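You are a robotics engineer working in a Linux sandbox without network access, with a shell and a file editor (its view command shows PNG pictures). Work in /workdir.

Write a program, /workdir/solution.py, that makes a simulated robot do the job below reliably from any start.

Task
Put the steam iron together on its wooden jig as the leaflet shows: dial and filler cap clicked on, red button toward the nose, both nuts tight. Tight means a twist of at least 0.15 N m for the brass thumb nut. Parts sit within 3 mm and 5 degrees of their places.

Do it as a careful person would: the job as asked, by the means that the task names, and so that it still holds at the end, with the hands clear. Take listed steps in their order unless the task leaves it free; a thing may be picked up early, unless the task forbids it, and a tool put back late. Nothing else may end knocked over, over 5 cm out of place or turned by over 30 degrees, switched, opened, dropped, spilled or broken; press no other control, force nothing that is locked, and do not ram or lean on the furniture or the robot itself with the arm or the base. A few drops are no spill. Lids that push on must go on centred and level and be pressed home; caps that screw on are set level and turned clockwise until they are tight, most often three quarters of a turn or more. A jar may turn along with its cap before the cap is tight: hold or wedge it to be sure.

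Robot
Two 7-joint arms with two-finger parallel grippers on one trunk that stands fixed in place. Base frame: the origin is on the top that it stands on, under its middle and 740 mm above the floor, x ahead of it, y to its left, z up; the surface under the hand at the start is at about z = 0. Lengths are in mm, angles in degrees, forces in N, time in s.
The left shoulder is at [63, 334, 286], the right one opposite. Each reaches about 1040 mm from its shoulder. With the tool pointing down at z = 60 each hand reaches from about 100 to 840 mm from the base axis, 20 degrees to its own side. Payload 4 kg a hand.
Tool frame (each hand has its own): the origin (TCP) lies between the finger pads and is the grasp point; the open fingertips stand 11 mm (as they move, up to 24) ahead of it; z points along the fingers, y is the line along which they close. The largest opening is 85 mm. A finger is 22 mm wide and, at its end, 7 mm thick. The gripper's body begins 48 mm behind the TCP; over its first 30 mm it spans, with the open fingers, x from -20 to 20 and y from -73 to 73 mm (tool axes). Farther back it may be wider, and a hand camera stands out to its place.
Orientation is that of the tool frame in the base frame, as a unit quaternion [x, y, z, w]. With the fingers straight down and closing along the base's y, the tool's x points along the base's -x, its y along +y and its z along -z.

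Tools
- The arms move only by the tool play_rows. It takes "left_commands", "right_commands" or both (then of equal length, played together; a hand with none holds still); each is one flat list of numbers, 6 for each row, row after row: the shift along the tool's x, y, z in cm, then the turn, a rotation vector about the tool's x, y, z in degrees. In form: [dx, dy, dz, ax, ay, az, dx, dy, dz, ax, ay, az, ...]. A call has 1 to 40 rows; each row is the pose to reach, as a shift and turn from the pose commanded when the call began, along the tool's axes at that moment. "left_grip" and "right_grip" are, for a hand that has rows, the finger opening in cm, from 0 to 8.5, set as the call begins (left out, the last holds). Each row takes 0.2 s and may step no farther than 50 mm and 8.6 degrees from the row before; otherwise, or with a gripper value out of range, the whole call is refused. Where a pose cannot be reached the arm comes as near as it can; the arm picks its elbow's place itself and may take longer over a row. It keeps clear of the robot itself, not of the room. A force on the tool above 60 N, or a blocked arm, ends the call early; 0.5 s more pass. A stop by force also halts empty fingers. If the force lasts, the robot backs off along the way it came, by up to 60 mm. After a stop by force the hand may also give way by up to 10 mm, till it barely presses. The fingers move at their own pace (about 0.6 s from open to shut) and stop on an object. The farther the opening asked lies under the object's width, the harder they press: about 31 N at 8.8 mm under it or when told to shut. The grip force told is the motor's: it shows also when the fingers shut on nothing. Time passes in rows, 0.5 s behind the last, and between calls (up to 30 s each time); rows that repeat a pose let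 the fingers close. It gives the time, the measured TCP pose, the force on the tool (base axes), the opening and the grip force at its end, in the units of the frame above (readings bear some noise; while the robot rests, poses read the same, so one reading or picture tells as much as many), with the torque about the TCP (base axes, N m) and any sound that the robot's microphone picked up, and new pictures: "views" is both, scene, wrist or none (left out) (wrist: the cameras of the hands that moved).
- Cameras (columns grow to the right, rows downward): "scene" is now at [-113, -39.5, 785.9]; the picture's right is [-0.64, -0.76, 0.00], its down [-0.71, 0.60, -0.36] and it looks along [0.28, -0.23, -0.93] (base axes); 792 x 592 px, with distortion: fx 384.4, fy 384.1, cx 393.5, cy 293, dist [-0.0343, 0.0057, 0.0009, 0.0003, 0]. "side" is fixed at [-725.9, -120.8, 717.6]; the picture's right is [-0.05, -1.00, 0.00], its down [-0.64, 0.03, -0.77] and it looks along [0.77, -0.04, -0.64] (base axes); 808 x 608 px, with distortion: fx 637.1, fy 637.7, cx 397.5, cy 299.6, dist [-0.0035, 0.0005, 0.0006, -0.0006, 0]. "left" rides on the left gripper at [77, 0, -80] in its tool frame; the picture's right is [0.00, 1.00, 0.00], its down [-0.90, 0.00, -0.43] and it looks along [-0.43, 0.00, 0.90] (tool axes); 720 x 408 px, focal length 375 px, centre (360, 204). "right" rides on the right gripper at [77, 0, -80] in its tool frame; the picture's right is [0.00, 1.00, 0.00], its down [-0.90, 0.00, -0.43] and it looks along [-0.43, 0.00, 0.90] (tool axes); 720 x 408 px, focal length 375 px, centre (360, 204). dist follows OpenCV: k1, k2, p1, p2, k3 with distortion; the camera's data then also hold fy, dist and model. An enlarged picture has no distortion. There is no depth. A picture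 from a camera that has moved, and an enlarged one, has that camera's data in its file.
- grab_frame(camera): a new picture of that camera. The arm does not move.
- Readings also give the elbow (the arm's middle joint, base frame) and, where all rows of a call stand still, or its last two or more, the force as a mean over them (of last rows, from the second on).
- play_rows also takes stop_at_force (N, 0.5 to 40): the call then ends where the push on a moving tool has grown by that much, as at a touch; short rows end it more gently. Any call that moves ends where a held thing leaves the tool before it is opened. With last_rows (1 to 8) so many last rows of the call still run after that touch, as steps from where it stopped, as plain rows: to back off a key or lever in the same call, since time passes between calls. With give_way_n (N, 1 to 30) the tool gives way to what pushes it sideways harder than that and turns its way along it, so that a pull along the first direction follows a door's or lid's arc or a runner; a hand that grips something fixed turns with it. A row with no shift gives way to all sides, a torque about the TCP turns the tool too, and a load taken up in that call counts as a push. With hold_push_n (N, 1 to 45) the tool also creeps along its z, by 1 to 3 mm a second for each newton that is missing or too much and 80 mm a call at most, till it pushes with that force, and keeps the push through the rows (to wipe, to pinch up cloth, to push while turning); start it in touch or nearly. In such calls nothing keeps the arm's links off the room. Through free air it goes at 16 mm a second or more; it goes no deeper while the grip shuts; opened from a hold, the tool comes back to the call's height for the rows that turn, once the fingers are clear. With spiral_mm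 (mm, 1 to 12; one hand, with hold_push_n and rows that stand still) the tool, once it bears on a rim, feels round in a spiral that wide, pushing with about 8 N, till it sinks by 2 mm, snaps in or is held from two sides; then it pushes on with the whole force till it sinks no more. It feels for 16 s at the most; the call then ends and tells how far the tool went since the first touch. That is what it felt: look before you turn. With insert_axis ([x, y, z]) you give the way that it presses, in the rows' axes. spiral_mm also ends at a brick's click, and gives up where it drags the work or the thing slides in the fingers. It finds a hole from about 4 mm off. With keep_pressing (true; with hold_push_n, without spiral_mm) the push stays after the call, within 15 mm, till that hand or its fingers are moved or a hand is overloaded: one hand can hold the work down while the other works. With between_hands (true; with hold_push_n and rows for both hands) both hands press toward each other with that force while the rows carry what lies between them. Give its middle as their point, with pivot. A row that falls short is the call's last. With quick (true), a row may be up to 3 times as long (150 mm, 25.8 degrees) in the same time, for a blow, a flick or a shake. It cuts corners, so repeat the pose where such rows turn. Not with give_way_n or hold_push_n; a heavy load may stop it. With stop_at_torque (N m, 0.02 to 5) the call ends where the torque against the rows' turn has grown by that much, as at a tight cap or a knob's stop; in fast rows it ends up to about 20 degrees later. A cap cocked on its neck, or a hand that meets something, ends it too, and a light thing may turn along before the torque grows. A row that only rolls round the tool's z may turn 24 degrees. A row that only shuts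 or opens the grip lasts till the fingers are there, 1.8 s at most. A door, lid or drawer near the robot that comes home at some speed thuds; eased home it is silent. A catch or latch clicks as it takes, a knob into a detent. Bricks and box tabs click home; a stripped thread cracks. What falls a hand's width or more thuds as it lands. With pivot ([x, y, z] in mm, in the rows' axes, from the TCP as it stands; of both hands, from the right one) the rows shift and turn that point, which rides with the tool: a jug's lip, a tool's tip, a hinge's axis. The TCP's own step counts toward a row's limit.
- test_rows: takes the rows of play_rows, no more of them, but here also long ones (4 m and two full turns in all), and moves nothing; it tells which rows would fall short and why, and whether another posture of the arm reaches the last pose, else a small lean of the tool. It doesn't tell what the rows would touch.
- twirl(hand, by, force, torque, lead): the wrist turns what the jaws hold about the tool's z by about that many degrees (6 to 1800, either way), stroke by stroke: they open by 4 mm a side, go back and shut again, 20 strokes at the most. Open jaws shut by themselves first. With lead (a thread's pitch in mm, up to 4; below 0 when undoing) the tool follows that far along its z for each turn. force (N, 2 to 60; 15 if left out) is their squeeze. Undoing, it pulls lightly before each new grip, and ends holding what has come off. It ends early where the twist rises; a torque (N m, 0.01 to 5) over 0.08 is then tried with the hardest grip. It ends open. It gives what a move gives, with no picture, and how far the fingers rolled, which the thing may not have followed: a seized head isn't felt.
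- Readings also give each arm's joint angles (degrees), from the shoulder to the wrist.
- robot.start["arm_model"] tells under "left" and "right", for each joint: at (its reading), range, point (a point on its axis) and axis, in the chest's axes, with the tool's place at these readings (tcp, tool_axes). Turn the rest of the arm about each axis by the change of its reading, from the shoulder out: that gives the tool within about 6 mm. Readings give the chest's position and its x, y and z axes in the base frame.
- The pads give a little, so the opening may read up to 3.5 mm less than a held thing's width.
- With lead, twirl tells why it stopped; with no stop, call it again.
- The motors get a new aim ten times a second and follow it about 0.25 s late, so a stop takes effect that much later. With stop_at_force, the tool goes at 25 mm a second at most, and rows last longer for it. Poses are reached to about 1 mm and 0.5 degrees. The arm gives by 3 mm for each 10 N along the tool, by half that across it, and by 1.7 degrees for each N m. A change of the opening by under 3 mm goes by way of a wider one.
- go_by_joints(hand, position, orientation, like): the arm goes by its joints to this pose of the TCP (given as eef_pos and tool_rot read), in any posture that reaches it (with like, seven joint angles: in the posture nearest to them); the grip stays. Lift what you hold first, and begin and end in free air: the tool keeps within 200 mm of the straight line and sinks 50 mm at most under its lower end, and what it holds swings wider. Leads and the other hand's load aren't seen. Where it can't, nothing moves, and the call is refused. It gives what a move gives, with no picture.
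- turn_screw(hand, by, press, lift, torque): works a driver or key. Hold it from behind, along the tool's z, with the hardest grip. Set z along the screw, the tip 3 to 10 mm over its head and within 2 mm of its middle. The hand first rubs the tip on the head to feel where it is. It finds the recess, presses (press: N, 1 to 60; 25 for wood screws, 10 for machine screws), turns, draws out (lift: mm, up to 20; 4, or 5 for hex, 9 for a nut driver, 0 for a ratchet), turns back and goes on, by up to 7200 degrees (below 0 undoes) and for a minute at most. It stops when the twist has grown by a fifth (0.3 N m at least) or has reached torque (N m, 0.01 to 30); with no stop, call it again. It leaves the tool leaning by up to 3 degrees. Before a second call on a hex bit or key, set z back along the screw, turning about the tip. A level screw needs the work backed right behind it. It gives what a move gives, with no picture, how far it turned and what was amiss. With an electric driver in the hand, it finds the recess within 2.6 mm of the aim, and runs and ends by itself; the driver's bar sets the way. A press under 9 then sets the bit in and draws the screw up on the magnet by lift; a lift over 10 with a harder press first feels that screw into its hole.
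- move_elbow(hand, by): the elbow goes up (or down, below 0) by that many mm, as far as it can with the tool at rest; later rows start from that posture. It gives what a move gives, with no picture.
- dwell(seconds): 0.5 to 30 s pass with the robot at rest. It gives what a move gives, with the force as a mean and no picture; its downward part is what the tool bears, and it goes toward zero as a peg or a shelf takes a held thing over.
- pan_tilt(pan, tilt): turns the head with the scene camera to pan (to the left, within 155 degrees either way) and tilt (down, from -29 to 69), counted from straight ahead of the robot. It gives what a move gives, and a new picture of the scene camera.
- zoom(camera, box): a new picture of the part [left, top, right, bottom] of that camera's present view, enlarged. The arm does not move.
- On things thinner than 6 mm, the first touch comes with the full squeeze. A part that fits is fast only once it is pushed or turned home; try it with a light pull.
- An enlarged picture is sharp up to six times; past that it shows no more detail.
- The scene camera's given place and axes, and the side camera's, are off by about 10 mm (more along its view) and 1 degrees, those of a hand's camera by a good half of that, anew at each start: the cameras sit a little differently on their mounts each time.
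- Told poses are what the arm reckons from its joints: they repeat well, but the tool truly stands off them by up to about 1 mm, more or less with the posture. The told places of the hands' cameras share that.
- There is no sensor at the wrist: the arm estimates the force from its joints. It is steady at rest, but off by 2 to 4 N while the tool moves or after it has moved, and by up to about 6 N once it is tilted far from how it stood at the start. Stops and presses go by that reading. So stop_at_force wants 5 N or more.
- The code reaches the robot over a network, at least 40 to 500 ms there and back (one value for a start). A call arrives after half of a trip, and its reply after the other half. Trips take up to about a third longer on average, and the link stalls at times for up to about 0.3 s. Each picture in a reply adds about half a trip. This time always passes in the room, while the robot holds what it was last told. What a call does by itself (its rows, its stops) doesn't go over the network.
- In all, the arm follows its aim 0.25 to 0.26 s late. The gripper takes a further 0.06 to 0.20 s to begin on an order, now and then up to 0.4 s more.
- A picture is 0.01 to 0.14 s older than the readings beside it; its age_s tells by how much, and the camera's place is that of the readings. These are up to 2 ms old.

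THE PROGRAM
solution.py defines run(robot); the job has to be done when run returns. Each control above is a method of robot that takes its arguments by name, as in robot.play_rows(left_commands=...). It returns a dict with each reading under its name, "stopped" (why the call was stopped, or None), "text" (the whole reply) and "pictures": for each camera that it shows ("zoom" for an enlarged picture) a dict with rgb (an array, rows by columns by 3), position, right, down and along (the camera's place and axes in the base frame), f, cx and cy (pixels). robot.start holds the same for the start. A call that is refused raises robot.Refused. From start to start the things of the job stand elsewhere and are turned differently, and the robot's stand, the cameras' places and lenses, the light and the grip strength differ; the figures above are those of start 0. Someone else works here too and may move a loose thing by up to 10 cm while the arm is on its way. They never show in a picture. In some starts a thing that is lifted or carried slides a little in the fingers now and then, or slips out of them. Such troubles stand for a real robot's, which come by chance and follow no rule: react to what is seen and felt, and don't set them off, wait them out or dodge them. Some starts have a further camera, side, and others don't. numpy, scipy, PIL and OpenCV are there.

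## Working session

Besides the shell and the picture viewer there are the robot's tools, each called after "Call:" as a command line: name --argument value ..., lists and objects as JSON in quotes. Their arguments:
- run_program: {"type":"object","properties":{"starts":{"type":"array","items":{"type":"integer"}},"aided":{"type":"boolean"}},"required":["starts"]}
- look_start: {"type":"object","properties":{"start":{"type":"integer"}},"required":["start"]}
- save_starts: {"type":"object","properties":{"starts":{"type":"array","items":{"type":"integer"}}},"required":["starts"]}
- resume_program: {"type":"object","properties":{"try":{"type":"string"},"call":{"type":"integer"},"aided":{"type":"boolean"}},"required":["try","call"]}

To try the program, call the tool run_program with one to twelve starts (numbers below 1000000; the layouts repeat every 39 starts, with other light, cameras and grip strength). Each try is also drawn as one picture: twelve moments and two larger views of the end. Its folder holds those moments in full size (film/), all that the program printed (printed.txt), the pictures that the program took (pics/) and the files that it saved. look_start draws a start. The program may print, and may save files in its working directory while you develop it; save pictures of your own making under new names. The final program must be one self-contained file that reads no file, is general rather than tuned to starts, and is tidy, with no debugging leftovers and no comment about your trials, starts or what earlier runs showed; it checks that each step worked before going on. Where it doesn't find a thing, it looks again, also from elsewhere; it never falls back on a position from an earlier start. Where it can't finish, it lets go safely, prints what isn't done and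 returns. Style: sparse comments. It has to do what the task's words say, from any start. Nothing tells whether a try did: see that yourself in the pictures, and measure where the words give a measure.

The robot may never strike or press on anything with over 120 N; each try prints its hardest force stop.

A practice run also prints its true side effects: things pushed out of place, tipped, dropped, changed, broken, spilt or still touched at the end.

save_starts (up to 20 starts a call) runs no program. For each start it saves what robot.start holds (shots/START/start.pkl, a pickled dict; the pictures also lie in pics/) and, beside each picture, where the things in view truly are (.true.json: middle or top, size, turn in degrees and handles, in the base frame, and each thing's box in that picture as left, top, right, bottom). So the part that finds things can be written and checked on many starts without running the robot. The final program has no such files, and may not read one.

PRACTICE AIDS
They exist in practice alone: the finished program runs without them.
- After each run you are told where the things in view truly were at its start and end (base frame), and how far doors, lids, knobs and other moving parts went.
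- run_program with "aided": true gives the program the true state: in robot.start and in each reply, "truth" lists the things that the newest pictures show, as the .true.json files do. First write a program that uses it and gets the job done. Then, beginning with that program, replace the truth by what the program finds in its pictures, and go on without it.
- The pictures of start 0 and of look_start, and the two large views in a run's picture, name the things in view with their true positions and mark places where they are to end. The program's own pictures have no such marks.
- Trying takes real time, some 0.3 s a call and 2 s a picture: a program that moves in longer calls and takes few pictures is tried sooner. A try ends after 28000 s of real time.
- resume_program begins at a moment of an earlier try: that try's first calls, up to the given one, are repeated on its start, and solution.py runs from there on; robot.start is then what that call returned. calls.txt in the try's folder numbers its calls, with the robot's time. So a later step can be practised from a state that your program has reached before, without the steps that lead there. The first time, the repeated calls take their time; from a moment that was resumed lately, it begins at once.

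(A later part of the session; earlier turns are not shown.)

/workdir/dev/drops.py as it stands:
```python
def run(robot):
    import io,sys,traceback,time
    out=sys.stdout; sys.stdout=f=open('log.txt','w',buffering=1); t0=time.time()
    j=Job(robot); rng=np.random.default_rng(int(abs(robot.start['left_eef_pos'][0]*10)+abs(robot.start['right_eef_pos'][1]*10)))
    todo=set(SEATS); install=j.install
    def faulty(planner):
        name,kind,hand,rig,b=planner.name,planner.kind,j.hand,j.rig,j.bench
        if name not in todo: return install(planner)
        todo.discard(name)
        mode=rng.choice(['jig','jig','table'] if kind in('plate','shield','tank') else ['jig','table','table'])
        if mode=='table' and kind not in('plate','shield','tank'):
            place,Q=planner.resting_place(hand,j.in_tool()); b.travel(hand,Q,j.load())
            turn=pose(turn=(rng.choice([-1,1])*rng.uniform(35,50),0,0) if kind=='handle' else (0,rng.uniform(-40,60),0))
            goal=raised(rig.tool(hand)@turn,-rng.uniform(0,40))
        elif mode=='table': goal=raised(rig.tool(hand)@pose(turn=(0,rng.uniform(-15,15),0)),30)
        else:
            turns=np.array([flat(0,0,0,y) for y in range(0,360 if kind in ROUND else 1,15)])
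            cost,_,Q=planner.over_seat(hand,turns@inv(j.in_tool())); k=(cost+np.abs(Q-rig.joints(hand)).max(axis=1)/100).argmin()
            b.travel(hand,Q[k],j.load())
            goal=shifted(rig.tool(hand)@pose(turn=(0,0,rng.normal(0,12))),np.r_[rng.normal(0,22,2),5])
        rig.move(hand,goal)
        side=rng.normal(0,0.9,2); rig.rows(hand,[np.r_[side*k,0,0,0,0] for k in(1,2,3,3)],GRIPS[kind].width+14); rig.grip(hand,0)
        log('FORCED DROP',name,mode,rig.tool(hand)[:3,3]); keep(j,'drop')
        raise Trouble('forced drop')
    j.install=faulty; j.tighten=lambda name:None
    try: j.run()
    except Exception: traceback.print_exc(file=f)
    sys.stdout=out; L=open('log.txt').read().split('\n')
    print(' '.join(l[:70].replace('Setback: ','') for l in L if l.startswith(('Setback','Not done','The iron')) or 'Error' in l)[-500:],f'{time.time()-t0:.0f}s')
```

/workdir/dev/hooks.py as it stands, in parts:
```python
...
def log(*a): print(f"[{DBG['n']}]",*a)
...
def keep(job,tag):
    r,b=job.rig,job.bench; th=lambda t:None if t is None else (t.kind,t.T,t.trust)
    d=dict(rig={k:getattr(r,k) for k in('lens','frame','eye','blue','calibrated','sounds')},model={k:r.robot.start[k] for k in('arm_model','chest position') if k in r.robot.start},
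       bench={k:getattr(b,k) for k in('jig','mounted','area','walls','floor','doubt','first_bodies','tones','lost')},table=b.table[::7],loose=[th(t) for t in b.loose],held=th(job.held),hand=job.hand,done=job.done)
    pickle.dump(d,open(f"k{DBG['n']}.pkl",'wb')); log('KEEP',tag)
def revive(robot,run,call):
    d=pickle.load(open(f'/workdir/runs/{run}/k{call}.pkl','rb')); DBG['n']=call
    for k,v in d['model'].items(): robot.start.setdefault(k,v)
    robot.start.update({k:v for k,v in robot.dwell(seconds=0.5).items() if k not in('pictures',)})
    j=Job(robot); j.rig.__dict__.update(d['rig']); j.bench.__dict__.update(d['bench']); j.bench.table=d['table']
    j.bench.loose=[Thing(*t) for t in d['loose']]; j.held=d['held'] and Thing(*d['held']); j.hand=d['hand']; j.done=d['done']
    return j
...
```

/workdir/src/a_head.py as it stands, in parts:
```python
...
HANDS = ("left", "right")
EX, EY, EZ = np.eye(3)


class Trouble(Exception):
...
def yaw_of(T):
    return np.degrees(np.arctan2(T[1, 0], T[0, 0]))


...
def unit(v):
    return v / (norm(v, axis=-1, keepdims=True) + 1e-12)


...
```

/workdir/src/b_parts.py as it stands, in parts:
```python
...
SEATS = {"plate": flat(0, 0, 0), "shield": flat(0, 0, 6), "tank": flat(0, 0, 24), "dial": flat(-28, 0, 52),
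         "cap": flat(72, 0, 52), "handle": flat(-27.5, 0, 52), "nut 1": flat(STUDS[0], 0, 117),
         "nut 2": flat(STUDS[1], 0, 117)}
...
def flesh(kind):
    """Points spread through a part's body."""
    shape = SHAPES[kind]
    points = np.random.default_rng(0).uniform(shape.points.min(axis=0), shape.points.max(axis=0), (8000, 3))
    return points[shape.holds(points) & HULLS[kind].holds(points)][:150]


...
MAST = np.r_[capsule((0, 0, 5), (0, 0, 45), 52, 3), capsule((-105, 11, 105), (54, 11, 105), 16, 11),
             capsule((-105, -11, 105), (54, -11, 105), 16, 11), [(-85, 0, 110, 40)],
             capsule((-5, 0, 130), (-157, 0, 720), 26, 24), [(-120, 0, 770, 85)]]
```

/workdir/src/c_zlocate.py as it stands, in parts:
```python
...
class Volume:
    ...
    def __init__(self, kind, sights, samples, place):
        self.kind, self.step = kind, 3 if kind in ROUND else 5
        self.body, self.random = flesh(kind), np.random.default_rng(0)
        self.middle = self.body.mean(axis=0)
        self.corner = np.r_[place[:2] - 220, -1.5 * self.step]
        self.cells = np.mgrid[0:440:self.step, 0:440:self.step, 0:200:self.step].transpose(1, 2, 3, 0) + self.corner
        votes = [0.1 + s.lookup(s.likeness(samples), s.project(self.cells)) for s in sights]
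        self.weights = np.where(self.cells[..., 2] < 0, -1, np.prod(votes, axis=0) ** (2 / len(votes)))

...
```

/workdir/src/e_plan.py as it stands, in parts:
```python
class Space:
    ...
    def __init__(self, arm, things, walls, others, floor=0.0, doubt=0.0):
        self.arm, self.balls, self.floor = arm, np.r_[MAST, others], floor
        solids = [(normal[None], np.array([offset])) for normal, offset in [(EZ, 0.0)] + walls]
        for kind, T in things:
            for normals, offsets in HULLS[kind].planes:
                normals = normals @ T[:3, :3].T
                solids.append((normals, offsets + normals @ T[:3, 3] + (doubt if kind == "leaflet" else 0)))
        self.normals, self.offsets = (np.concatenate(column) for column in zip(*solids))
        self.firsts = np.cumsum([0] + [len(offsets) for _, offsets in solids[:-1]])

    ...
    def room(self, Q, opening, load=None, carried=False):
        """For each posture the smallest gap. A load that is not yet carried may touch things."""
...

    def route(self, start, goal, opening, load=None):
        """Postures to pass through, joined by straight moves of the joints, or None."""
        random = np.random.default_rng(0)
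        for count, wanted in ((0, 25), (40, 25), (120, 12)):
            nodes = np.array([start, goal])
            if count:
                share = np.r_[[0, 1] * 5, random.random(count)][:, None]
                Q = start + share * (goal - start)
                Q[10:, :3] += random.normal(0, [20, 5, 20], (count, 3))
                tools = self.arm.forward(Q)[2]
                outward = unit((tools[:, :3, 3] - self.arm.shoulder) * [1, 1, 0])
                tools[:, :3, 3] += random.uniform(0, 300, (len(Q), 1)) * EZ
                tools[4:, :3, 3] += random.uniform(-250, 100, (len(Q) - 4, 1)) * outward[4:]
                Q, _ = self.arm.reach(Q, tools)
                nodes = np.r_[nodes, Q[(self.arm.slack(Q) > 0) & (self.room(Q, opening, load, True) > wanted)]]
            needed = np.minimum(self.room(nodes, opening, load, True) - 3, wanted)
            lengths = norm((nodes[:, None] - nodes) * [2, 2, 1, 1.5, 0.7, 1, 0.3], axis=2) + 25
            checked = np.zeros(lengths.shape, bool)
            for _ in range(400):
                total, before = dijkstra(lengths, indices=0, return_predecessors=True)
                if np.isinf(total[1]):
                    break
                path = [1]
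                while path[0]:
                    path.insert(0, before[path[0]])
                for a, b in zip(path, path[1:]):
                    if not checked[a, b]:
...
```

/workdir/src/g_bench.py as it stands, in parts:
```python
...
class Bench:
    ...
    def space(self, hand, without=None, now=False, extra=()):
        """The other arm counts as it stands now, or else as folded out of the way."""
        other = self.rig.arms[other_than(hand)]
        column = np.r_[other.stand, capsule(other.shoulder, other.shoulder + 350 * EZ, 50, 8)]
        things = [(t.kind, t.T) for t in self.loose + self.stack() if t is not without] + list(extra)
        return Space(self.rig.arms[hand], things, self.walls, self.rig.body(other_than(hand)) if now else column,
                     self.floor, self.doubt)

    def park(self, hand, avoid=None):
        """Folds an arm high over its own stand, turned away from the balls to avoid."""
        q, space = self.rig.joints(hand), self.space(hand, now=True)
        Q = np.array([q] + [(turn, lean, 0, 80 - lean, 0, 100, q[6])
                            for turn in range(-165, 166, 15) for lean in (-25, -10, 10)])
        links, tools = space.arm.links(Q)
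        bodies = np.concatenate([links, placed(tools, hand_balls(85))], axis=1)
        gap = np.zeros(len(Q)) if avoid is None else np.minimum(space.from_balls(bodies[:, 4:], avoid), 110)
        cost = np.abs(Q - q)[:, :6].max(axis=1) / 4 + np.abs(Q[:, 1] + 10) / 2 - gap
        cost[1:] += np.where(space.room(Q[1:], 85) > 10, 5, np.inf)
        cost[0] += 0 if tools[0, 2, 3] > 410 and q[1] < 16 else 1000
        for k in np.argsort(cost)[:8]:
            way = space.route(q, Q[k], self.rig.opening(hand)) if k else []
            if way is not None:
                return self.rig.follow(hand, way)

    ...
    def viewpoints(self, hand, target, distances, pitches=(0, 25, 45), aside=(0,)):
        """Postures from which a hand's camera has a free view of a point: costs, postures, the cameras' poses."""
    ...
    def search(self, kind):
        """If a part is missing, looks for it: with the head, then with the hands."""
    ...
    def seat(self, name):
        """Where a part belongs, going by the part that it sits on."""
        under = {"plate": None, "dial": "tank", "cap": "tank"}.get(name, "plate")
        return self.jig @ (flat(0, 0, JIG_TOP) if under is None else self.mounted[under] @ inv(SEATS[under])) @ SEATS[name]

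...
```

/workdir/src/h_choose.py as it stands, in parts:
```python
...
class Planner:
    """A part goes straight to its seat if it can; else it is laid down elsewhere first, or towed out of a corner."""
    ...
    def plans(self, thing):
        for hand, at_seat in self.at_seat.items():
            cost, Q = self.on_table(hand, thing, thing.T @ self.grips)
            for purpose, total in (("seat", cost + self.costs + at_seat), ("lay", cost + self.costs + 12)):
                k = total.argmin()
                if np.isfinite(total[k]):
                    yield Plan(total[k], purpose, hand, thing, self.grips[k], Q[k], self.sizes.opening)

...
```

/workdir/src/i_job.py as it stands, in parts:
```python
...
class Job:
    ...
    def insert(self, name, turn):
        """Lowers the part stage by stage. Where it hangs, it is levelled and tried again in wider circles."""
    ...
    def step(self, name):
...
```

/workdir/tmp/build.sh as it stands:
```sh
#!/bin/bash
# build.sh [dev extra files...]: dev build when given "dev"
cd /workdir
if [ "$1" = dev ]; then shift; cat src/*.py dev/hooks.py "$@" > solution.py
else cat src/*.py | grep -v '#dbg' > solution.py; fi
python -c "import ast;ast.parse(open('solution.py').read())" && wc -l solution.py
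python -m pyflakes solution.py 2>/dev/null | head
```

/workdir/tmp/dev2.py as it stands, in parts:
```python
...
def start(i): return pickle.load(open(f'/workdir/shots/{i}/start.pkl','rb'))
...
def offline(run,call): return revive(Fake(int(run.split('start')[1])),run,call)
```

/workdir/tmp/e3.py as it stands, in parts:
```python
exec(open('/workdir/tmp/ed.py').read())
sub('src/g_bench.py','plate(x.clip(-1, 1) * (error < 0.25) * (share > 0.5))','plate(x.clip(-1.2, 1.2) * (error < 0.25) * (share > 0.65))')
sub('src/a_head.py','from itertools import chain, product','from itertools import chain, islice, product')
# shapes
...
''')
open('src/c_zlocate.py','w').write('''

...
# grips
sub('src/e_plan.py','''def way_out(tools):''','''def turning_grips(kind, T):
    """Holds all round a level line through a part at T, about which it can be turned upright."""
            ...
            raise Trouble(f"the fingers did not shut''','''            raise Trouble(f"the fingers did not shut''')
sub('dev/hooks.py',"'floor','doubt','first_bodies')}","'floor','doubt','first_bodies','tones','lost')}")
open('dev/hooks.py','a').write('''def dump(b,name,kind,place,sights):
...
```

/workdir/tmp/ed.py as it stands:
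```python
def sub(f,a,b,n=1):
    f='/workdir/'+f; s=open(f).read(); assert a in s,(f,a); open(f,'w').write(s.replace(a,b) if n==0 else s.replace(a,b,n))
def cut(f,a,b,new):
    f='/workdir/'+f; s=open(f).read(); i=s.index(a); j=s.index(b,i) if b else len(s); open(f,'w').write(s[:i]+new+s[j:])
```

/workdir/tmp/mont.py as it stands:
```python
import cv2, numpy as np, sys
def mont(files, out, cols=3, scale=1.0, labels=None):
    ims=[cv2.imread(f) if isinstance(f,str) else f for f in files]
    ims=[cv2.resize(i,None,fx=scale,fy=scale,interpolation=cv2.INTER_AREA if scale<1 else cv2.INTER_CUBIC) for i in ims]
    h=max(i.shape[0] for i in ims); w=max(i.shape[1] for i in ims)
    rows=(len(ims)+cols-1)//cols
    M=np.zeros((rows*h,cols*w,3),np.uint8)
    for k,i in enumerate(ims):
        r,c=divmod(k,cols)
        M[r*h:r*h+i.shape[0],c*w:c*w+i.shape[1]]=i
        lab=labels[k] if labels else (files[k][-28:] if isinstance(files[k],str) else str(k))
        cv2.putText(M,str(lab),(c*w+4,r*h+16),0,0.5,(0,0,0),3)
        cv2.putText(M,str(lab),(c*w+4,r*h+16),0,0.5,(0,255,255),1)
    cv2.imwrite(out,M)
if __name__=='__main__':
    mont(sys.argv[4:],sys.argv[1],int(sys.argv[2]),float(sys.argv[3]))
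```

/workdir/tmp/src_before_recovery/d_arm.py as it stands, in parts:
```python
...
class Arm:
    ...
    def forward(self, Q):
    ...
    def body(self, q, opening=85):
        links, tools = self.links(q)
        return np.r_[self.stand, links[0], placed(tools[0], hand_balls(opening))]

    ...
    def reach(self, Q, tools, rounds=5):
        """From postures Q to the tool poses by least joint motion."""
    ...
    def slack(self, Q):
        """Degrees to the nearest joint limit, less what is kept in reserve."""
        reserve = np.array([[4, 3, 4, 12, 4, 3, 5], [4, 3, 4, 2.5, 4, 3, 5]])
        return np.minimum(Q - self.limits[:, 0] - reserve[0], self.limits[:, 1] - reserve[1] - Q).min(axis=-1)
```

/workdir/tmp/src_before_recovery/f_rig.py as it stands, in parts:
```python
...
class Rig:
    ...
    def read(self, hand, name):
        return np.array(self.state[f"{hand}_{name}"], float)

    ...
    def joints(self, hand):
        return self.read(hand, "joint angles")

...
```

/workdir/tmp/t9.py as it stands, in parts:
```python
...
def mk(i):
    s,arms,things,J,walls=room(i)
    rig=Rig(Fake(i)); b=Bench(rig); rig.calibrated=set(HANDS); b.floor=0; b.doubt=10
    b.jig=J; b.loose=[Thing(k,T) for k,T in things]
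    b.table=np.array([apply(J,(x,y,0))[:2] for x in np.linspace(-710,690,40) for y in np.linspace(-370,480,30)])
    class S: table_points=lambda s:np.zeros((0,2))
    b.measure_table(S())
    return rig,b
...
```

```bash
cd /workdir && cat > tmp/t11.py <<'E'
exec(open('/workdir/tmp/dev2.py').read())
import pickle
j=offline('015_start0',66); b=j.bench; r=j.rig
print(open('runs/015_start0/calls.txt').read()[-900:])
print(b.area,b.walls,b.floor,b.doubt)
for t in b.loose: print(t.kind,t.T[:2,3],yaw_of(t.T))
E
python tmp/t11.py; ls runs/015_start0 | head -30; ls runs/015_start2 | grep -E "loc|L0" | head -40
```

```text
o_by_joints
24 54.7 s dwell
25 55.1 s grab_frame
26 65.5 s go_by_joints
27 66.8 s dwell
28 67.2 s grab_frame
29 69.2 s go_by_joints
30 72.2 s go_by_joints
31 73.5 s dwell
32 73.9 s grab_frame
33 78.0 s go_by_joints
34 80.0 s go_by_joints
35 81.5 s go_by_joints
36 83.7 s go_by_joints
37 85.9 s go_by_joints
38 87.2 s dwell
39 87.6 s grab_frame
40 91.3 s go_by_joints
41 92.7 s dwell
42 93.0 s grab_frame
43 96.1 s go_by_joints
44 98.7 s go_by_joints
45 100.0 s dwell
46 100.4 s grab_frame
47 111.0 s go_by_joints
48 112.4 s dwell
49 112.8 s grab_frame
50 117.8 s go_by_joints
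51 119.1 s dwell
52 119.5 s grab_frame
53 122.4 s go_by_joints
54 124.8 s go_by_joints
55 127.2 s go_by_joints
56 129.1 s pan_tilt
57 129.7 s zoom
58 132.0 s pan_tilt
59 135.0 s zoom
60 135.6 s zoom
61 136.2 s zoom
62 139.0 s pan_tilt
63 141.7 s zoom
64 142.3 s zoom
65 142.9 s zoom
66 145.2 s pan_tilt
67 147.4 s play_rows

[[-751.34 -384.37]
 [-149.37 -989.06]
 [ 850.17    5.97]
 [ 248.2   610.67]] [(array([ 0.71, -0.71,  0.  ]), np.float64(-275.5404779232206)), (array([0.71, 0.71, 0.  ]), np.float64(-788.6528708733372)), (array([-0.71,  0.71,  0.  ]), np.float64(-580.5671489346655)), (array([-0.71, -0.71,  0.  ]), np.float64(-591.7265245023614))] 0.0 10.0
shield [-257.26 -226.75] -116.77690596657975
dial [220.46 -71.45] 1.6173913185475488e-06
handle [ -78.87 -403.42] 75.9724090212625
plate [203.25 118.32] -126.55668462718774
cap [ 196.94 -202.32] -5.547515110284644e-07
nut [ 134.45 -251.58] 5.783582468169674e-07
tank [358.39 -71.4 ] -141.01662546816837
nut [ 139.5  -316.44] -7.515898497125377e-07
leaflet [ 202.11 -447.37] -134.28896099709328
calls.txt
film
film.png
k66.pkl
k67.pkl
log.txt
pics
printed.txt
solution.py
L0108_plate.pkl
L0263_tank.pkl
L0275_tank.pkl
L0295_tank.pkl
L0308_tank.pkl
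L0321_tank.pkl
L0390_tank.pkl
L0402_tank.pkl
L0417_tank.pkl
L0429_tank.pkl
L0442_tank.pkl
L0510_tank.pkl
L0522_tank.pkl
L0538_tank.pkl
L0550_tank.pkl
L0563_tank.pkl
L0627_tank.pkl
L0639_tank.pkl
L0657_tank.pkl
L0669_tank.pkl
L0683_tank.pkl
d108_loc0.jpg
d108_loc0.pkl
d108_loc1.jpg
d108_loc1.pkl
d108_loc2.jpg
d108_loc2.pkl
d108_loc3.jpg
d108_loc3.pkl
d263_loc0.jpg
d263_loc0.pkl
d263_loc1.jpg
d263_loc1.pkl
d263_loc2.jpg
d263_loc2.pkl
d263_loc3.jpg
d263_loc3.pkl
d275_loc0.jpg
d275_loc0.pkl
d275_loc1.jpg
```

View /workdir/runs/015_start0/film.png

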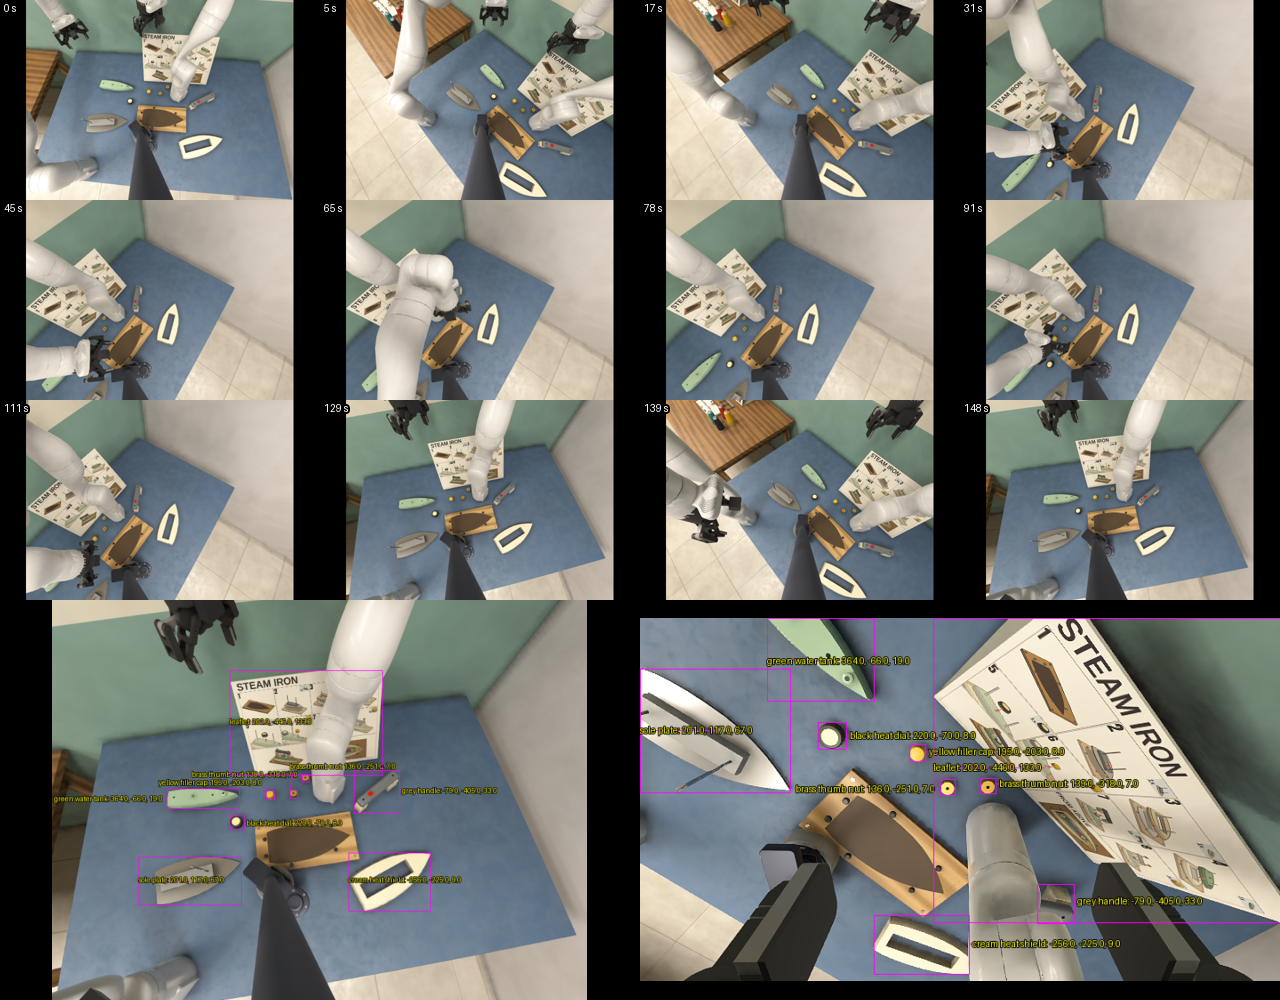

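```bash
cd /workdir && cat > dev/y.py <<'E'

def run(robot):
    j=revive(robot,'015_start0',66); r,b=j.rig,j.bench
    for h in HANDS:
        q=r.joints(h); print(h,q,b.space(h).room(q[None],66),[ (r.body(h)[:,:3]@n-r.body(h)[:,3]).min()-o for n,o in b.walls])
E
tmp/build.sh dev dev/y.py; python - <<'E'
import sys; sys.path.insert(0,'/workdir/tmp')
import cv2,numpy as np
a=[cv2.imread(f'/workdir/runs/015_start2/d263_loc{j}.jpg') for j in range(4)]
cv2.imwrite('/workdir/tmp/a.png',np.vstack([np.hstack(a[:2]),np.hstack(a[2:])]))
E
grep -A1 "located tank" runs/015_start2/log.txt | grep TRUE | head -3
```

```text
2006 solution.py
      TRUE [494.0, -163.0] -91.0 159 [-11.0, 47.0] est [ 497.25 -166.85   11.39] -90.7 20.1
      TRUE [494.0, -163.0] -91.0 159 [-11.0, 47.0] est [ 490.49 -191.14   38.96] -91.7 30.2
      TRUE [494.0, -163.0] -91.0 159 [-11.0, 47.0] est [69.83 23.18 72.91] 179.6 3.1
```

Call:
resume_program --try "015_start0" --call 66 --aided true

```text
start 0: the program ran to its end; ended at 147 s after 1 calls; force stops 0; side effects: none; picture: runs/016_start0/film.png
truly, at the start (base frame, mm): sole plate middle [201.0, 117.0, 67.0], turned -127.0 degrees; cream heat shield middle [-256.0, -225.0, 9.0], turned -117.0 degrees; green water tank middle [364.0, -66.0, 19.0], turned -140.0 degrees; grey handle middle [-79.0, -405.0, 33.0], turned 76.0 degrees; black heat dial middle [220.0, -70.0, 8.0], turned 144.0 degrees; yellow filler cap middle [195.0, -203.0, 8.0], turned -171.0 degrees; brass thumb nut middle [139.0, -318.0, 7.0], turned 46.0 degrees; brass thumb nut middle [136.0, -251.0, 7.0], turned 11.0 degrees; leaflet middle [202.0, -446.0, 133.0], turned -135.0 degrees
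truly, at the end (base frame, mm): sole plate middle [201.0, 117.0, 67.0], turned -127.0 degrees; cream heat shield middle [-256.0, -225.0, 9.0], turned -117.0 degrees; green water tank middle [364.0, -66.0, 19.0], turned -140.0 degrees; grey handle middle [-79.0, -405.0, 33.0], turned 76.0 degrees; black heat dial middle [220.0, -70.0, 8.0], turned 144.0 degrees; yellow filler cap middle [195.0, -203.0, 8.0], turned -171.0 degrees; brass thumb nut middle [139.0, -318.0, 7.0], turned 46.0 degrees; brass thumb nut middle [136.0, -251.0, 7.0], turned 11.0 degrees; leaflet middle [202.0, -446.0, 133.0], turned -135.0 degrees
left [129.9 -25.   -2.  105.   -1.   99.9 -51. ] [13.07] [np.float64(21.065896195877826), np.float64(851.7901097858984), np.float64(680.4913484520938), np.float64(86.67208364161712)]
right [ 15.1 -10.   -0.1  90.    0.2  99.9 -14. ] [104.89] [np.float64(468.0625214231052), np.float64(480.12047935111934), np.float64(104.89209765257579), np.float64(491.51662879056954)]
```

View /workdir/tmp/a.png

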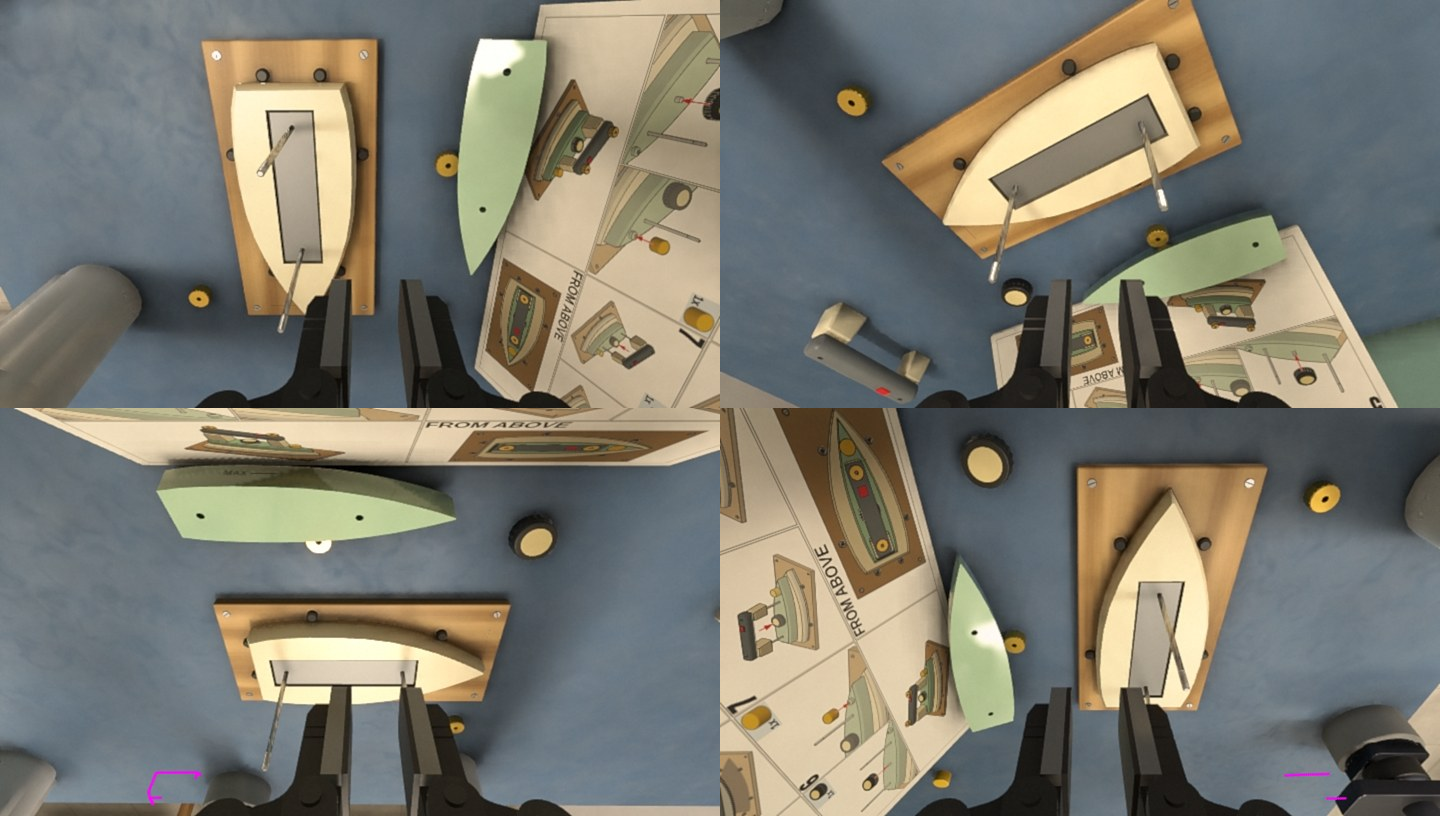

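```bash
cd /workdir && cat > tmp/t11.py <<'E'
exec(open('/workdir/tmp/dev2.py').read())
j=offline('015_start0',66); b=j.bench; r=j.rig
r.state['left_joint angles']=[129.9,-25,-2,105,-1,99.9,-51]; r.state['right_joint angles']=[15.1,-10,-.1,90,.2,99.9,-14]
sp=b.space('left'); s=r.joints('left'); g=np.array([53,1,0,128,0,50,74.])
t=time.time(); print(sp.route(s,g,66),time.time()-t)
print(sp.arm.limits)
for lean,el,w in product((-40,-25,-10,0,10),(80,110,135),(100,50)):
    Q=np.array([(turn,lean,0,el-lean,0,w,-51) for turn in range(135,40,-10)],float)
    print(lean,el,w,sp.room(Q,66).round(),sp.arm.slack(Q[0]).round())
E
python tmp/t11.py; cat tmp/t9.py; cat tmp/t9.sh
```

```text
None 0.19324922561645508
[[-175.  175.]
 [-126.  126.]
 [-175.  175.]
 [   2.  145.]
 [-175.  175.]
 [-117.  117.]
 [-175.  175.]]
-40 80 100 [ -21.  -21.  -64. -107. -146. -180. -208. -229. -242. -247.] 14.0
-40 80 50 [ -14.  -18.  -64. -107. -146. -180. -208. -229. -242. -247.] 22.0
-40 110 100 [ -53.  -53.  -64. -107. -146. -180. -208. -229. -242. -247.] -8.0
-40 110 50 [ -16.  -18.  -64. -107. -146. -180. -208. -229. -242. -247.] -8.0
-40 135 100 [ -24.  -24.  -64. -107. -146. -180. -208. -229. -244. -252.] -32.0
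-40 135 50 [ -59.  -59.  -64. -107. -146. -180. -208. -229. -242. -247.] -32.0
-25 80 100 [  23.   -2.  -32.  -61.  -87. -109. -128. -142. -150. -154.] 14.0
-25 80 50 [  -2.   -7.  -34.  -61.  -87. -109. -128. -142. -150. -154.] 36.0
-25 110 100 [ -54.  -54.  -54.  -61.  -87. -109. -128. -142. -150. -154.] 8.0
-25 110 50 [  23.   -2.  -32.  -61.  -87. -109. -128. -142. -150. -154.] 8.0
-25 135 100 [-100. -100. -100. -100. -100. -109. -128. -142. -153. -159.] -18.0
-25 135 50 [ -77.  -77.  -77.  -77.  -87. -109. -128. -142. -150. -154.] -18.0
-10 80 100 [ 20.  -1.  -4.  -8. -19. -29. -37. -43. -47. -49.] 14.0
-10 80 50 [-23. -48. -46. -10. -19. -29. -37. -43. -47. -49.] 36.0
-10 110 100 [-21. -21. -21. -21. -21. -29. -37. -43. -47. -49.] 14.0
-10 110 50 [ 14. -44. -19. -33. -19. -29. -37. -43. -47. -49.] 22.0
-10 135 100 [-75. -75. -75. -75. -75. -75. -75. -75. -75. -75.] -2.0
-10 135 50 [  9.   9.   4.  -8. -19. -29. -37. -43. -47. -49.] -2.0
0 80 100 [-26. -67. -75. -41.   9.  27.  27.  26.  25.  24.] 14.0
0 80 50 [-26. -75. -85. -43.   9.  26.  27.  26.  25.  24.] 36.0
0 110 100 [23.  4. -0. 28. 28. 27. 27. 26. 25. 24.] 14.0
0 110 50 [ 12. -49. -61. -43.  14.  27.  27.  26.  25.  24.] 32.0
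0 135 100 [-54. -54. -54. -54. -54. -54. -54. -54. -54. -54.] 8.0
0 135 50 [23. 26. 25. 29. 28. 27. 27. 26. 25. 24.] 8.0
10 80 100 [ -35.  -98. -117.  -55.    7.   34.   35.   34.   34.   33.] 14.0
10 80 50 [ -35.  -98. -117.  -55.   -9.  -31.   35.   34.   34.   33.] 36.0
10 110 100 [ 17. -46. -59.  -2.  30.  34.  35.  34.  34.  33.] 14.0
10 110 50 [ 17. -46. -59.  -2.  34.  34.  35.  34.  34.  33.] 36.0
10 135 100 [-43. -43. -43. -43. -43. -43. -43. -43. -43. -43.] 14.0
10 135 50 [ 23. -14. -39. -15. -13.  24.  27.  21.  19.  20.] 18.0
exec(open('/workdir/tmp/dev2.py').read())
class Fake:
    class Refused(Exception): pass
    def __init__(s,i): s.start=start(i)
def mk(i):
    s,arms,things,J,walls=room(i)
    rig=Rig(Fake(i)); b=Bench(rig); rig.calibrated=set(HANDS); b.floor=0; b.doubt=10
    b.jig=J; b.loose=[Thing(k,T) for k,T in things]
    b.table=np.array([apply(J,(x,y,0))[:2] for x in np.linspace(-710,690,40) for y in np.linspace(-370,480,30)])
    class S: table_points=lambda s:np.zeros((0,2))
    b.measure_table(S())
    return rig,b
if __name__=='__main__':
  for i in map(int,sys.argv[1:]) if len(sys.argv)>1 else range(39):
    rig,b=mk(i); t0=time.time(); out=[]
    for name in SEATS:
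        o=''
        try:
            P=Planner(b,name)
            for it in range(4):
                p=P.best(); o+=f'{p.purpose[0] if p.purpose!="seat" else ""}{p.hand[0].upper()}{p.cost:.0f}'
                if p.purpose=='seat': break
                if p.purpose=='tow': p.thing.T=shifted(p.thing.T,p.shift); o+=f'[{lean_of(p.grip@np.diag([1,-1,-1,1])):.0f}]>'
                else:
                    b.loose.remove(p.thing); T,q=P.resting_place(p.hand,inv(p.grip)); b.loose.append(Thing(P.kind,T)); o+='>'
            b.loose.remove(p.thing)
        except Trouble as e:
            o+='FAIL '+str(e); t=[t for t in b.loose if t.kind==kind_of(name)]
            if t: o+=f'@{t[0].T[:2,3]}{yaw_of(t[0].T):.0f}'; b.loose.remove(t[0])
        b.mounted[name]=inv(b.jig)@b.seat(name); out.append(name[:2]+':'+o)
    print(i,' '.join(out),f'{time.time()-t0:.0f}s',flush=True)
cd /workdir; export OMP_NUM_THREADS=1; (python tmp/t9.py $(seq 0 2 38) > tmp/a.txt 2>&1 &  python tmp/t9.py $(seq 1 2 38) > tmp/b.txt 2>&1; wait); cat tmp/a.txt tmp/b.txt | sort -n | python -c "
import sys,re
for l in sys.stdin:
    w=l.split(); r=[x for x in w[1:] if not re.fullmatch(r'\w\w:[LR]\d|\ds',x)]
    if r: print(w[0],*r,end=' | ')"
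```

```bash
cd /workdir && cat > tmp/t12.py <<'E'
exec(open('/workdir/tmp/t9.py').read().split("if __name__")[0])
def cases(i):
    rig,b=mk(i); rng=np.random.default_rng(i); out=[]
    goals={h:[] for h in HANDS}
    for name in SEATS:
        P=Planner(b,name)
        for t in b.loose:
            if t.kind==P.kind:
                for p in P.plans(t): goals[p.hand].append(p.posture)
        b.mounted[name]=inv(b.jig)@b.seat(name)
    b.mounted={}
    for h in HANDS:
        sp=b.space(h)
        Q=np.array([(turn,lean,0,80-lean,0,100,rng.uniform(-150,150)) for turn in range(-165,166,15) for lean in(-25,-10,10)])
        Q=Q[sp.room(Q,85)>10]
        V=b.viewpoints(h,b.jig[:3,3],(280,350))[1]
        G=goals[h]+list(V[rng.permutation(len(V))[:4]])
        for g in G:
            out.append((h,Q[rng.integers(len(Q))],g))
            out.append((h,G[rng.integers(len(G))],g))
    return b,out
if __name__=='__main__':
    n=f=0; T=0; hops=0
    for i in map(int,sys.argv[1:]):
        b,C=cases(i); bad=[]
        for h,s,g in C:
            t=time.time(); w=b.space(h).route(s,g,60); T+=time.time()-t; n+=1
            if w is None: f+=1; bad.append(f'{h[0]}{s[0]:.0f}>{g[0]:.0f}')
            else: hops+=len(w)
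        if bad: print(i,len(bad),'/',len(C),*bad[:6])
    print(n,f,T/n,hops/(n-f))
E
export OMP_NUM_THREADS=1; (python tmp/t12.py $(seq 0 2 38) > tmp/a.txt 2>&1 & python tmp/t12.py $(seq 1 2 38) > tmp/b.txt 2>&1; wait); cat tmp/a.txt tmp/b.txt
```

```text
0 10 / 84 l135>53 l135>96 l-45>50 l30>100 l135>72 l135>84
2 8 / 88 l-165>36 l165>21 l165>51 l150>77 l-150>77 l165>51
6 3 / 88 l135>77 l165>51 l165>70
8 1 / 86 r150>50
10 1 / 88 r150>63
14 3 / 90 l165>79 l150>94 r165>48
16 6 / 84 l150>55 l150>29 l150>36 l165>73 r150>46 r150>-25
18 7 / 90 l165>51 l150>80 l150>78 l-150>78 l165>101 l150>62
20 7 / 82 l165>59 l165>59 l150>41 l165>33 l150>33 l150>53
22 4 / 88 l165>78 l165>60 l165>60 l165>61
26 8 / 90 l165>70 l150>53 l165>28 l165>10 r150>41 r165>49
28 3 / 86 l150>72 l165>56 l165>62
30 9 / 84 l165>70 l165>42 l165>54 l165>54 l165>54 l165>19
32 5 / 90 l150>54 l150>79 l150>34 l150>34 l165>26
34 6 / 88 l150>51 l150>65 l150>65 l150>64 l165>53 l165>36
36 5 / 86 r-165>46 r-165>65 r-165>65 r-165>40 r-165>40
38 3 / 88 l-165>55 l165>41 r150>59
1748 89 0.1473886843949761 1.1597347799879445
1 12 / 76 l165>30 l150>37 l165>33 l150>31 r150>63 r165>38
3 3 / 88 r165>58 r165>62 r165>76
5 7 / 80 l165>72 l165>54 l165>43 l165>18 l165>18 l165>18
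7 10 / 86 l150>67 l150>67 l165>78 l150>52 l150>34 l165>56
9 1 / 84 l165>77
11 15 / 86 l165>29 l150>3 l165>3 l150>47 l165>43 l165>58
13 6 / 84 l150>37 l150>27 l165>53 l165>63 l150>40 r165>56
15 10 / 84 l150>48 l150>22 l165>24 l150>38 l150>48 r165>34
17 4 / 84 r165>46 r165>77 r150>65 r150>66
19 3 / 76 l165>68 l150>53 l165>44
21 5 / 80 l165>59 l165>45 l165>25 l165>24 l150>6
23 10 / 92 l165>70 l165>52 l150>52 l150>20 l165>22 l150>31
25 7 / 88 l165>-22 r165>70 r150>59 r150>56 r-165>35 r165>39
27 3 / 86 l165>50 l165>50 l-150>35
29 3 / 90 l-120>67 l-165>81 l-165>60
31 9 / 84 l150>22 l165>24 l165>47 l165>29 l150>40 r165>30
33 13 / 82 l150>71 l150>27 l165>23 l165>23 l150>20 l165>14
35 2 / 88 r-150>-41 r-165>-41
37 6 / 86 l150>57 r-165>77 r150>52 r-150>52 r-165>52 r165>66
1604 129 0.1877097526096049 1.0915254237288134
```

```bash
cd /workdir && python - <<'E'
exec(open('tmp/ed.py').read())
cut('src/e_plan.py','    def route(self','            needed = np.minimum','''    def waypoints(self, start, goal, count, folded):
        """Postures between two others: lifted and drawn in, or else folded every way to get past the mast."""
        share = np.r_[[0, 1] * 5, self.random.random(count)][:, None]
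        Q = start + share * (goal - start)
        Q[10:, :3] += self.random.normal(0, [20, 5, 20], (count, 3))
        if folded:
            Q[100:, 1:6] = self.random.uniform([-25, -20, 60, -20, 5], [20, 20, 142, 20, 110], (count - 90, 5))
        tools = self.arm.forward(Q[:130])[2]
        outward = unit((tools[:, :3, 3] - self.arm.shoulder) * [1, 1, 0])
        tools[:, :3, 3] += self.random.uniform(0, 300, (len(tools), 1)) * EZ
        tools[4:, :3, 3] += self.random.uniform(-250, 100, (len(tools) - 4, 1)) * outward[4:]
        return np.r_[self.arm.reach(Q[:130], tools)[0], Q[130:]]

    def route(self, start, goal, opening, load=None):
        """Postures to pass through, joined by straight moves of the joints, or None."""
        for count, wanted in ((0, 25), (40, 25), (120, 12), (800, 12), (2500, 10)):
            nodes = np.array([start, goal])
            if count:
                Q = self.waypoints(start, goal, count, count > 120)
                nodes = np.r_[nodes, Q[(self.arm.slack(Q) > 0) & (self.room(Q, opening, load, True) > wanted)][:600]]
''')
sub('src/e_plan.py','''            checked = np.zeros(lengths.shape, bool)
''','''            if count > 120:
                lengths *= lengths < np.sort(lengths)[:, min(30, len(nodes) - 1), None]
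                lengths = np.maximum(lengths, lengths.T)
            checked = np.zeros(lengths.shape, bool)
''')
sub('src/e_plan.py','''        self.arm, self.balls, self.floor = arm, np.r_[MAST, others], floor
''','''        self.arm, self.balls, self.floor = arm, np.r_[MAST, others], floor
        self.random = np.random.default_rng(0)
''')
E
export OMP_NUM_THREADS=1; python tmp/t11.py | head -8; (python tmp/t12.py 0 2 16 18 20 26 30 > tmp/a.txt 2>&1 & python tmp/t12.py 1 5 7 11 15 23 33 > tmp/b.txt 2>&1; wait); cat tmp/a.txt tmp/b.txt
```

```text
[[125.44 -11.18  17.76 127.68  11.31  83.21  -9.48]
 [ 94.04   7.77  19.52 116.24  16.17  47.56  23.83]
 [ 72.84   5.27  15.57 117.71  13.4   38.91  36.78]
 [ 53.     1.     0.   128.     0.    50.    74.  ]] 0.4489600658416748
[[-175.  175.]
 [-126.  126.]
 [-175.  175.]
 [   2.  145.]
0 1 / 84 l30>100
2 2 / 88 l-165>36 l-150>77
602 3 0.2771284706964841 1.5926544240400669
1 2 / 76 r-165>47 r-165>21
586 2 0.30867204893977973 1.6849315068493151
```

```bash
cd /workdir && python - <<'E'
exec(open('tmp/ed.py').read())
sub('src/e_plan.py','''        self.random = np.random.default_rng(0)
''','')
s=open('src/e_plan.py').read().replace('self.random.','RANDOM.'); open('src/e_plan.py','w').write(s)
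sub('src/a_head.py','EX, EY, EZ = np.eye(3)\n','EX, EY, EZ = np.eye(3)\nRANDOM = np.random.default_rng(0)\n')
s=open('src/c_zlocate.py').read().replace('self.body, self.random = flesh(kind), np.random.default_rng(0)','self.body = flesh(kind)').replace('self.random.','RANDOM.'); open('src/c_zlocate.py','w').write(s)
sub('src/g_bench.py','range(-165, 166, 15) for lean','range(-135, 136, 15) for lean')
sub('dev/hooks.py',"hand=job.hand,done=job.done)","hand=job.hand,done=job.done,state={k:v for k,v in r.state.items() if k.startswith(HANDS)})")
sub('dev/hooks.py',"    robot.start.update({k:v for k,v in robot.dwell","    robot.start.update(d.get('state',{})); robot.start.update({k:v for k,v in robot.dwell")
sub('dev/drops.py',"j=Job(robot); rng=","j=revive(robot,*RESUME) if RESUME else Job(robot)\n    if RESUME: j.bench.survey=lambda:None\n    rng=")
sub('dev/drops.py',"todo=set(SEATS); install=j.install","""todo=set(TODO); install=j.install; step=j.step; search=j.bench.search
    j.step=lambda name: None if name in j.done else step(name)
    def once(kind):
        try: search(kind)
        except Trouble as e:
            if 'was found' in str(e): raise RuntimeError(str(e))
            raise
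    j.bench.search=once""")
E
echo "RESUME=None; TODO=()" > dev/cfg.py; grep -H "KEEP step dial" runs/014_*/log.txt | head -20
```

```text
runs/014_start1/log.txt:[195] KEEP step dial
runs/014_start15/log.txt:[306] KEEP step dial
runs/014_start17/log.txt:[215] KEEP step dial
runs/014_start19/log.txt:[243] KEEP step dial
runs/014_start19/log.txt:[277] KEEP step dial
runs/014_start19/log.txt:[291] KEEP step dial
runs/014_start19/log.txt:[297] KEEP step dial
runs/014_start19/log.txt:[298] KEEP step dial
runs/014_start20/log.txt:[222] KEEP step dial
runs/014_start27/log.txt:[215] KEEP step dial
runs/014_start30/log.txt:[206] KEEP step dial
runs/014_start30/log.txt:[225] KEEP step dial
runs/014_start31/log.txt:[264] KEEP step dial
runs/014_start33/log.txt:[187] KEEP step dial
runs/014_start4/log.txt:[235] KEEP step dial
runs/014_start5/log.txt:[198] KEEP step dial
runs/014_start8/log.txt:[184] KEEP step dial
```

```bash
cd /workdir && echo "RESUME=('014_start8',184); TODO=SEATS" > dev/cfg.py && tmp/build.sh dev dev/cfg.py dev/drops.py && cat > tmp/lg.sh <<'E'
#!/bin/bash
# lg.sh RUN [from call]
awk -v n=${2:-0} '{ if (match($0,/^\[[0-9]+\]/)) c=substr($0,2,RLENGTH-2)+0; if (c>=n) print }' /workdir/runs/$1/log.txt | grep -v -E "^\[[0-9]+\] +(held|stage|line up|inspect|hole|note|posture off|KEEP|studs|twirl)" | awk '/TRUE/{ if(p ~ /located|verify|close look/) print; next} {p=$0; print}' | uniq | cut -c1-${3:-170}
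E
chmod +x tmp/lg.sh
```

```text
2050 solution.py
```

Call:
resume_program --try "014_start8" --call 184 --aided true

```text
start 8: the program ran to its end; ended at 542 s after 152 calls; force stops 0; side effects: none; picture: runs/017_start8/film.png
truly, at the start (base frame, mm): sole plate middle [231.0, 454.0, 67.0], turned 106.0 degrees; cream heat shield middle [452.0, -334.0, 9.0], turned -23.0 degrees; green water tank middle [495.0, 455.0, 19.0], turned 84.0 degrees; grey handle middle [129.0, -127.0, 33.0], turned -107.0 degrees; black heat dial middle [193.0, 177.0, 8.0], turned -67.0 degrees; yellow filler cap middle [465.0, 118.0, 8.0], turned -30.0 degrees; brass thumb nut middle [480.0, -87.0, 7.0], turned 52.0 degrees; brass thumb nut middle [477.0, -29.0, 7.0], turned -93.0 degrees; leaflet middle [644.0, 15.0, 133.0], turned -84.0 degrees
truly, at the end (base frame, mm): sole plate middle [310.0, 40.0, 79.0], turned -90.0 degrees; cream heat shield middle [310.0, 41.0, 27.0], turned -90.0 degrees; green water tank middle [311.0, 41.0, 55.0], turned -90.0 degrees; grey handle middle [129.0, -127.0, 33.0], turned -107.0 degrees; black heat dial middle [311.0, 68.0, 72.0], turned -90.0 degrees; yellow filler cap middle [204.0, -21.0, 12.0], turned -167.0 degrees; brass thumb nut middle [480.0, -87.0, 7.0], turned 52.0 degrees; brass thumb nut middle [477.0, -29.0, 7.0], turned -93.0 degrees
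forced drop. forced drop. the fingers did not shut on the cap as they should. the cap is out of reach. the cap is out of reach. the cap is out of reach. Not done: cap, handle, nut 1, nut 2. 196s
```

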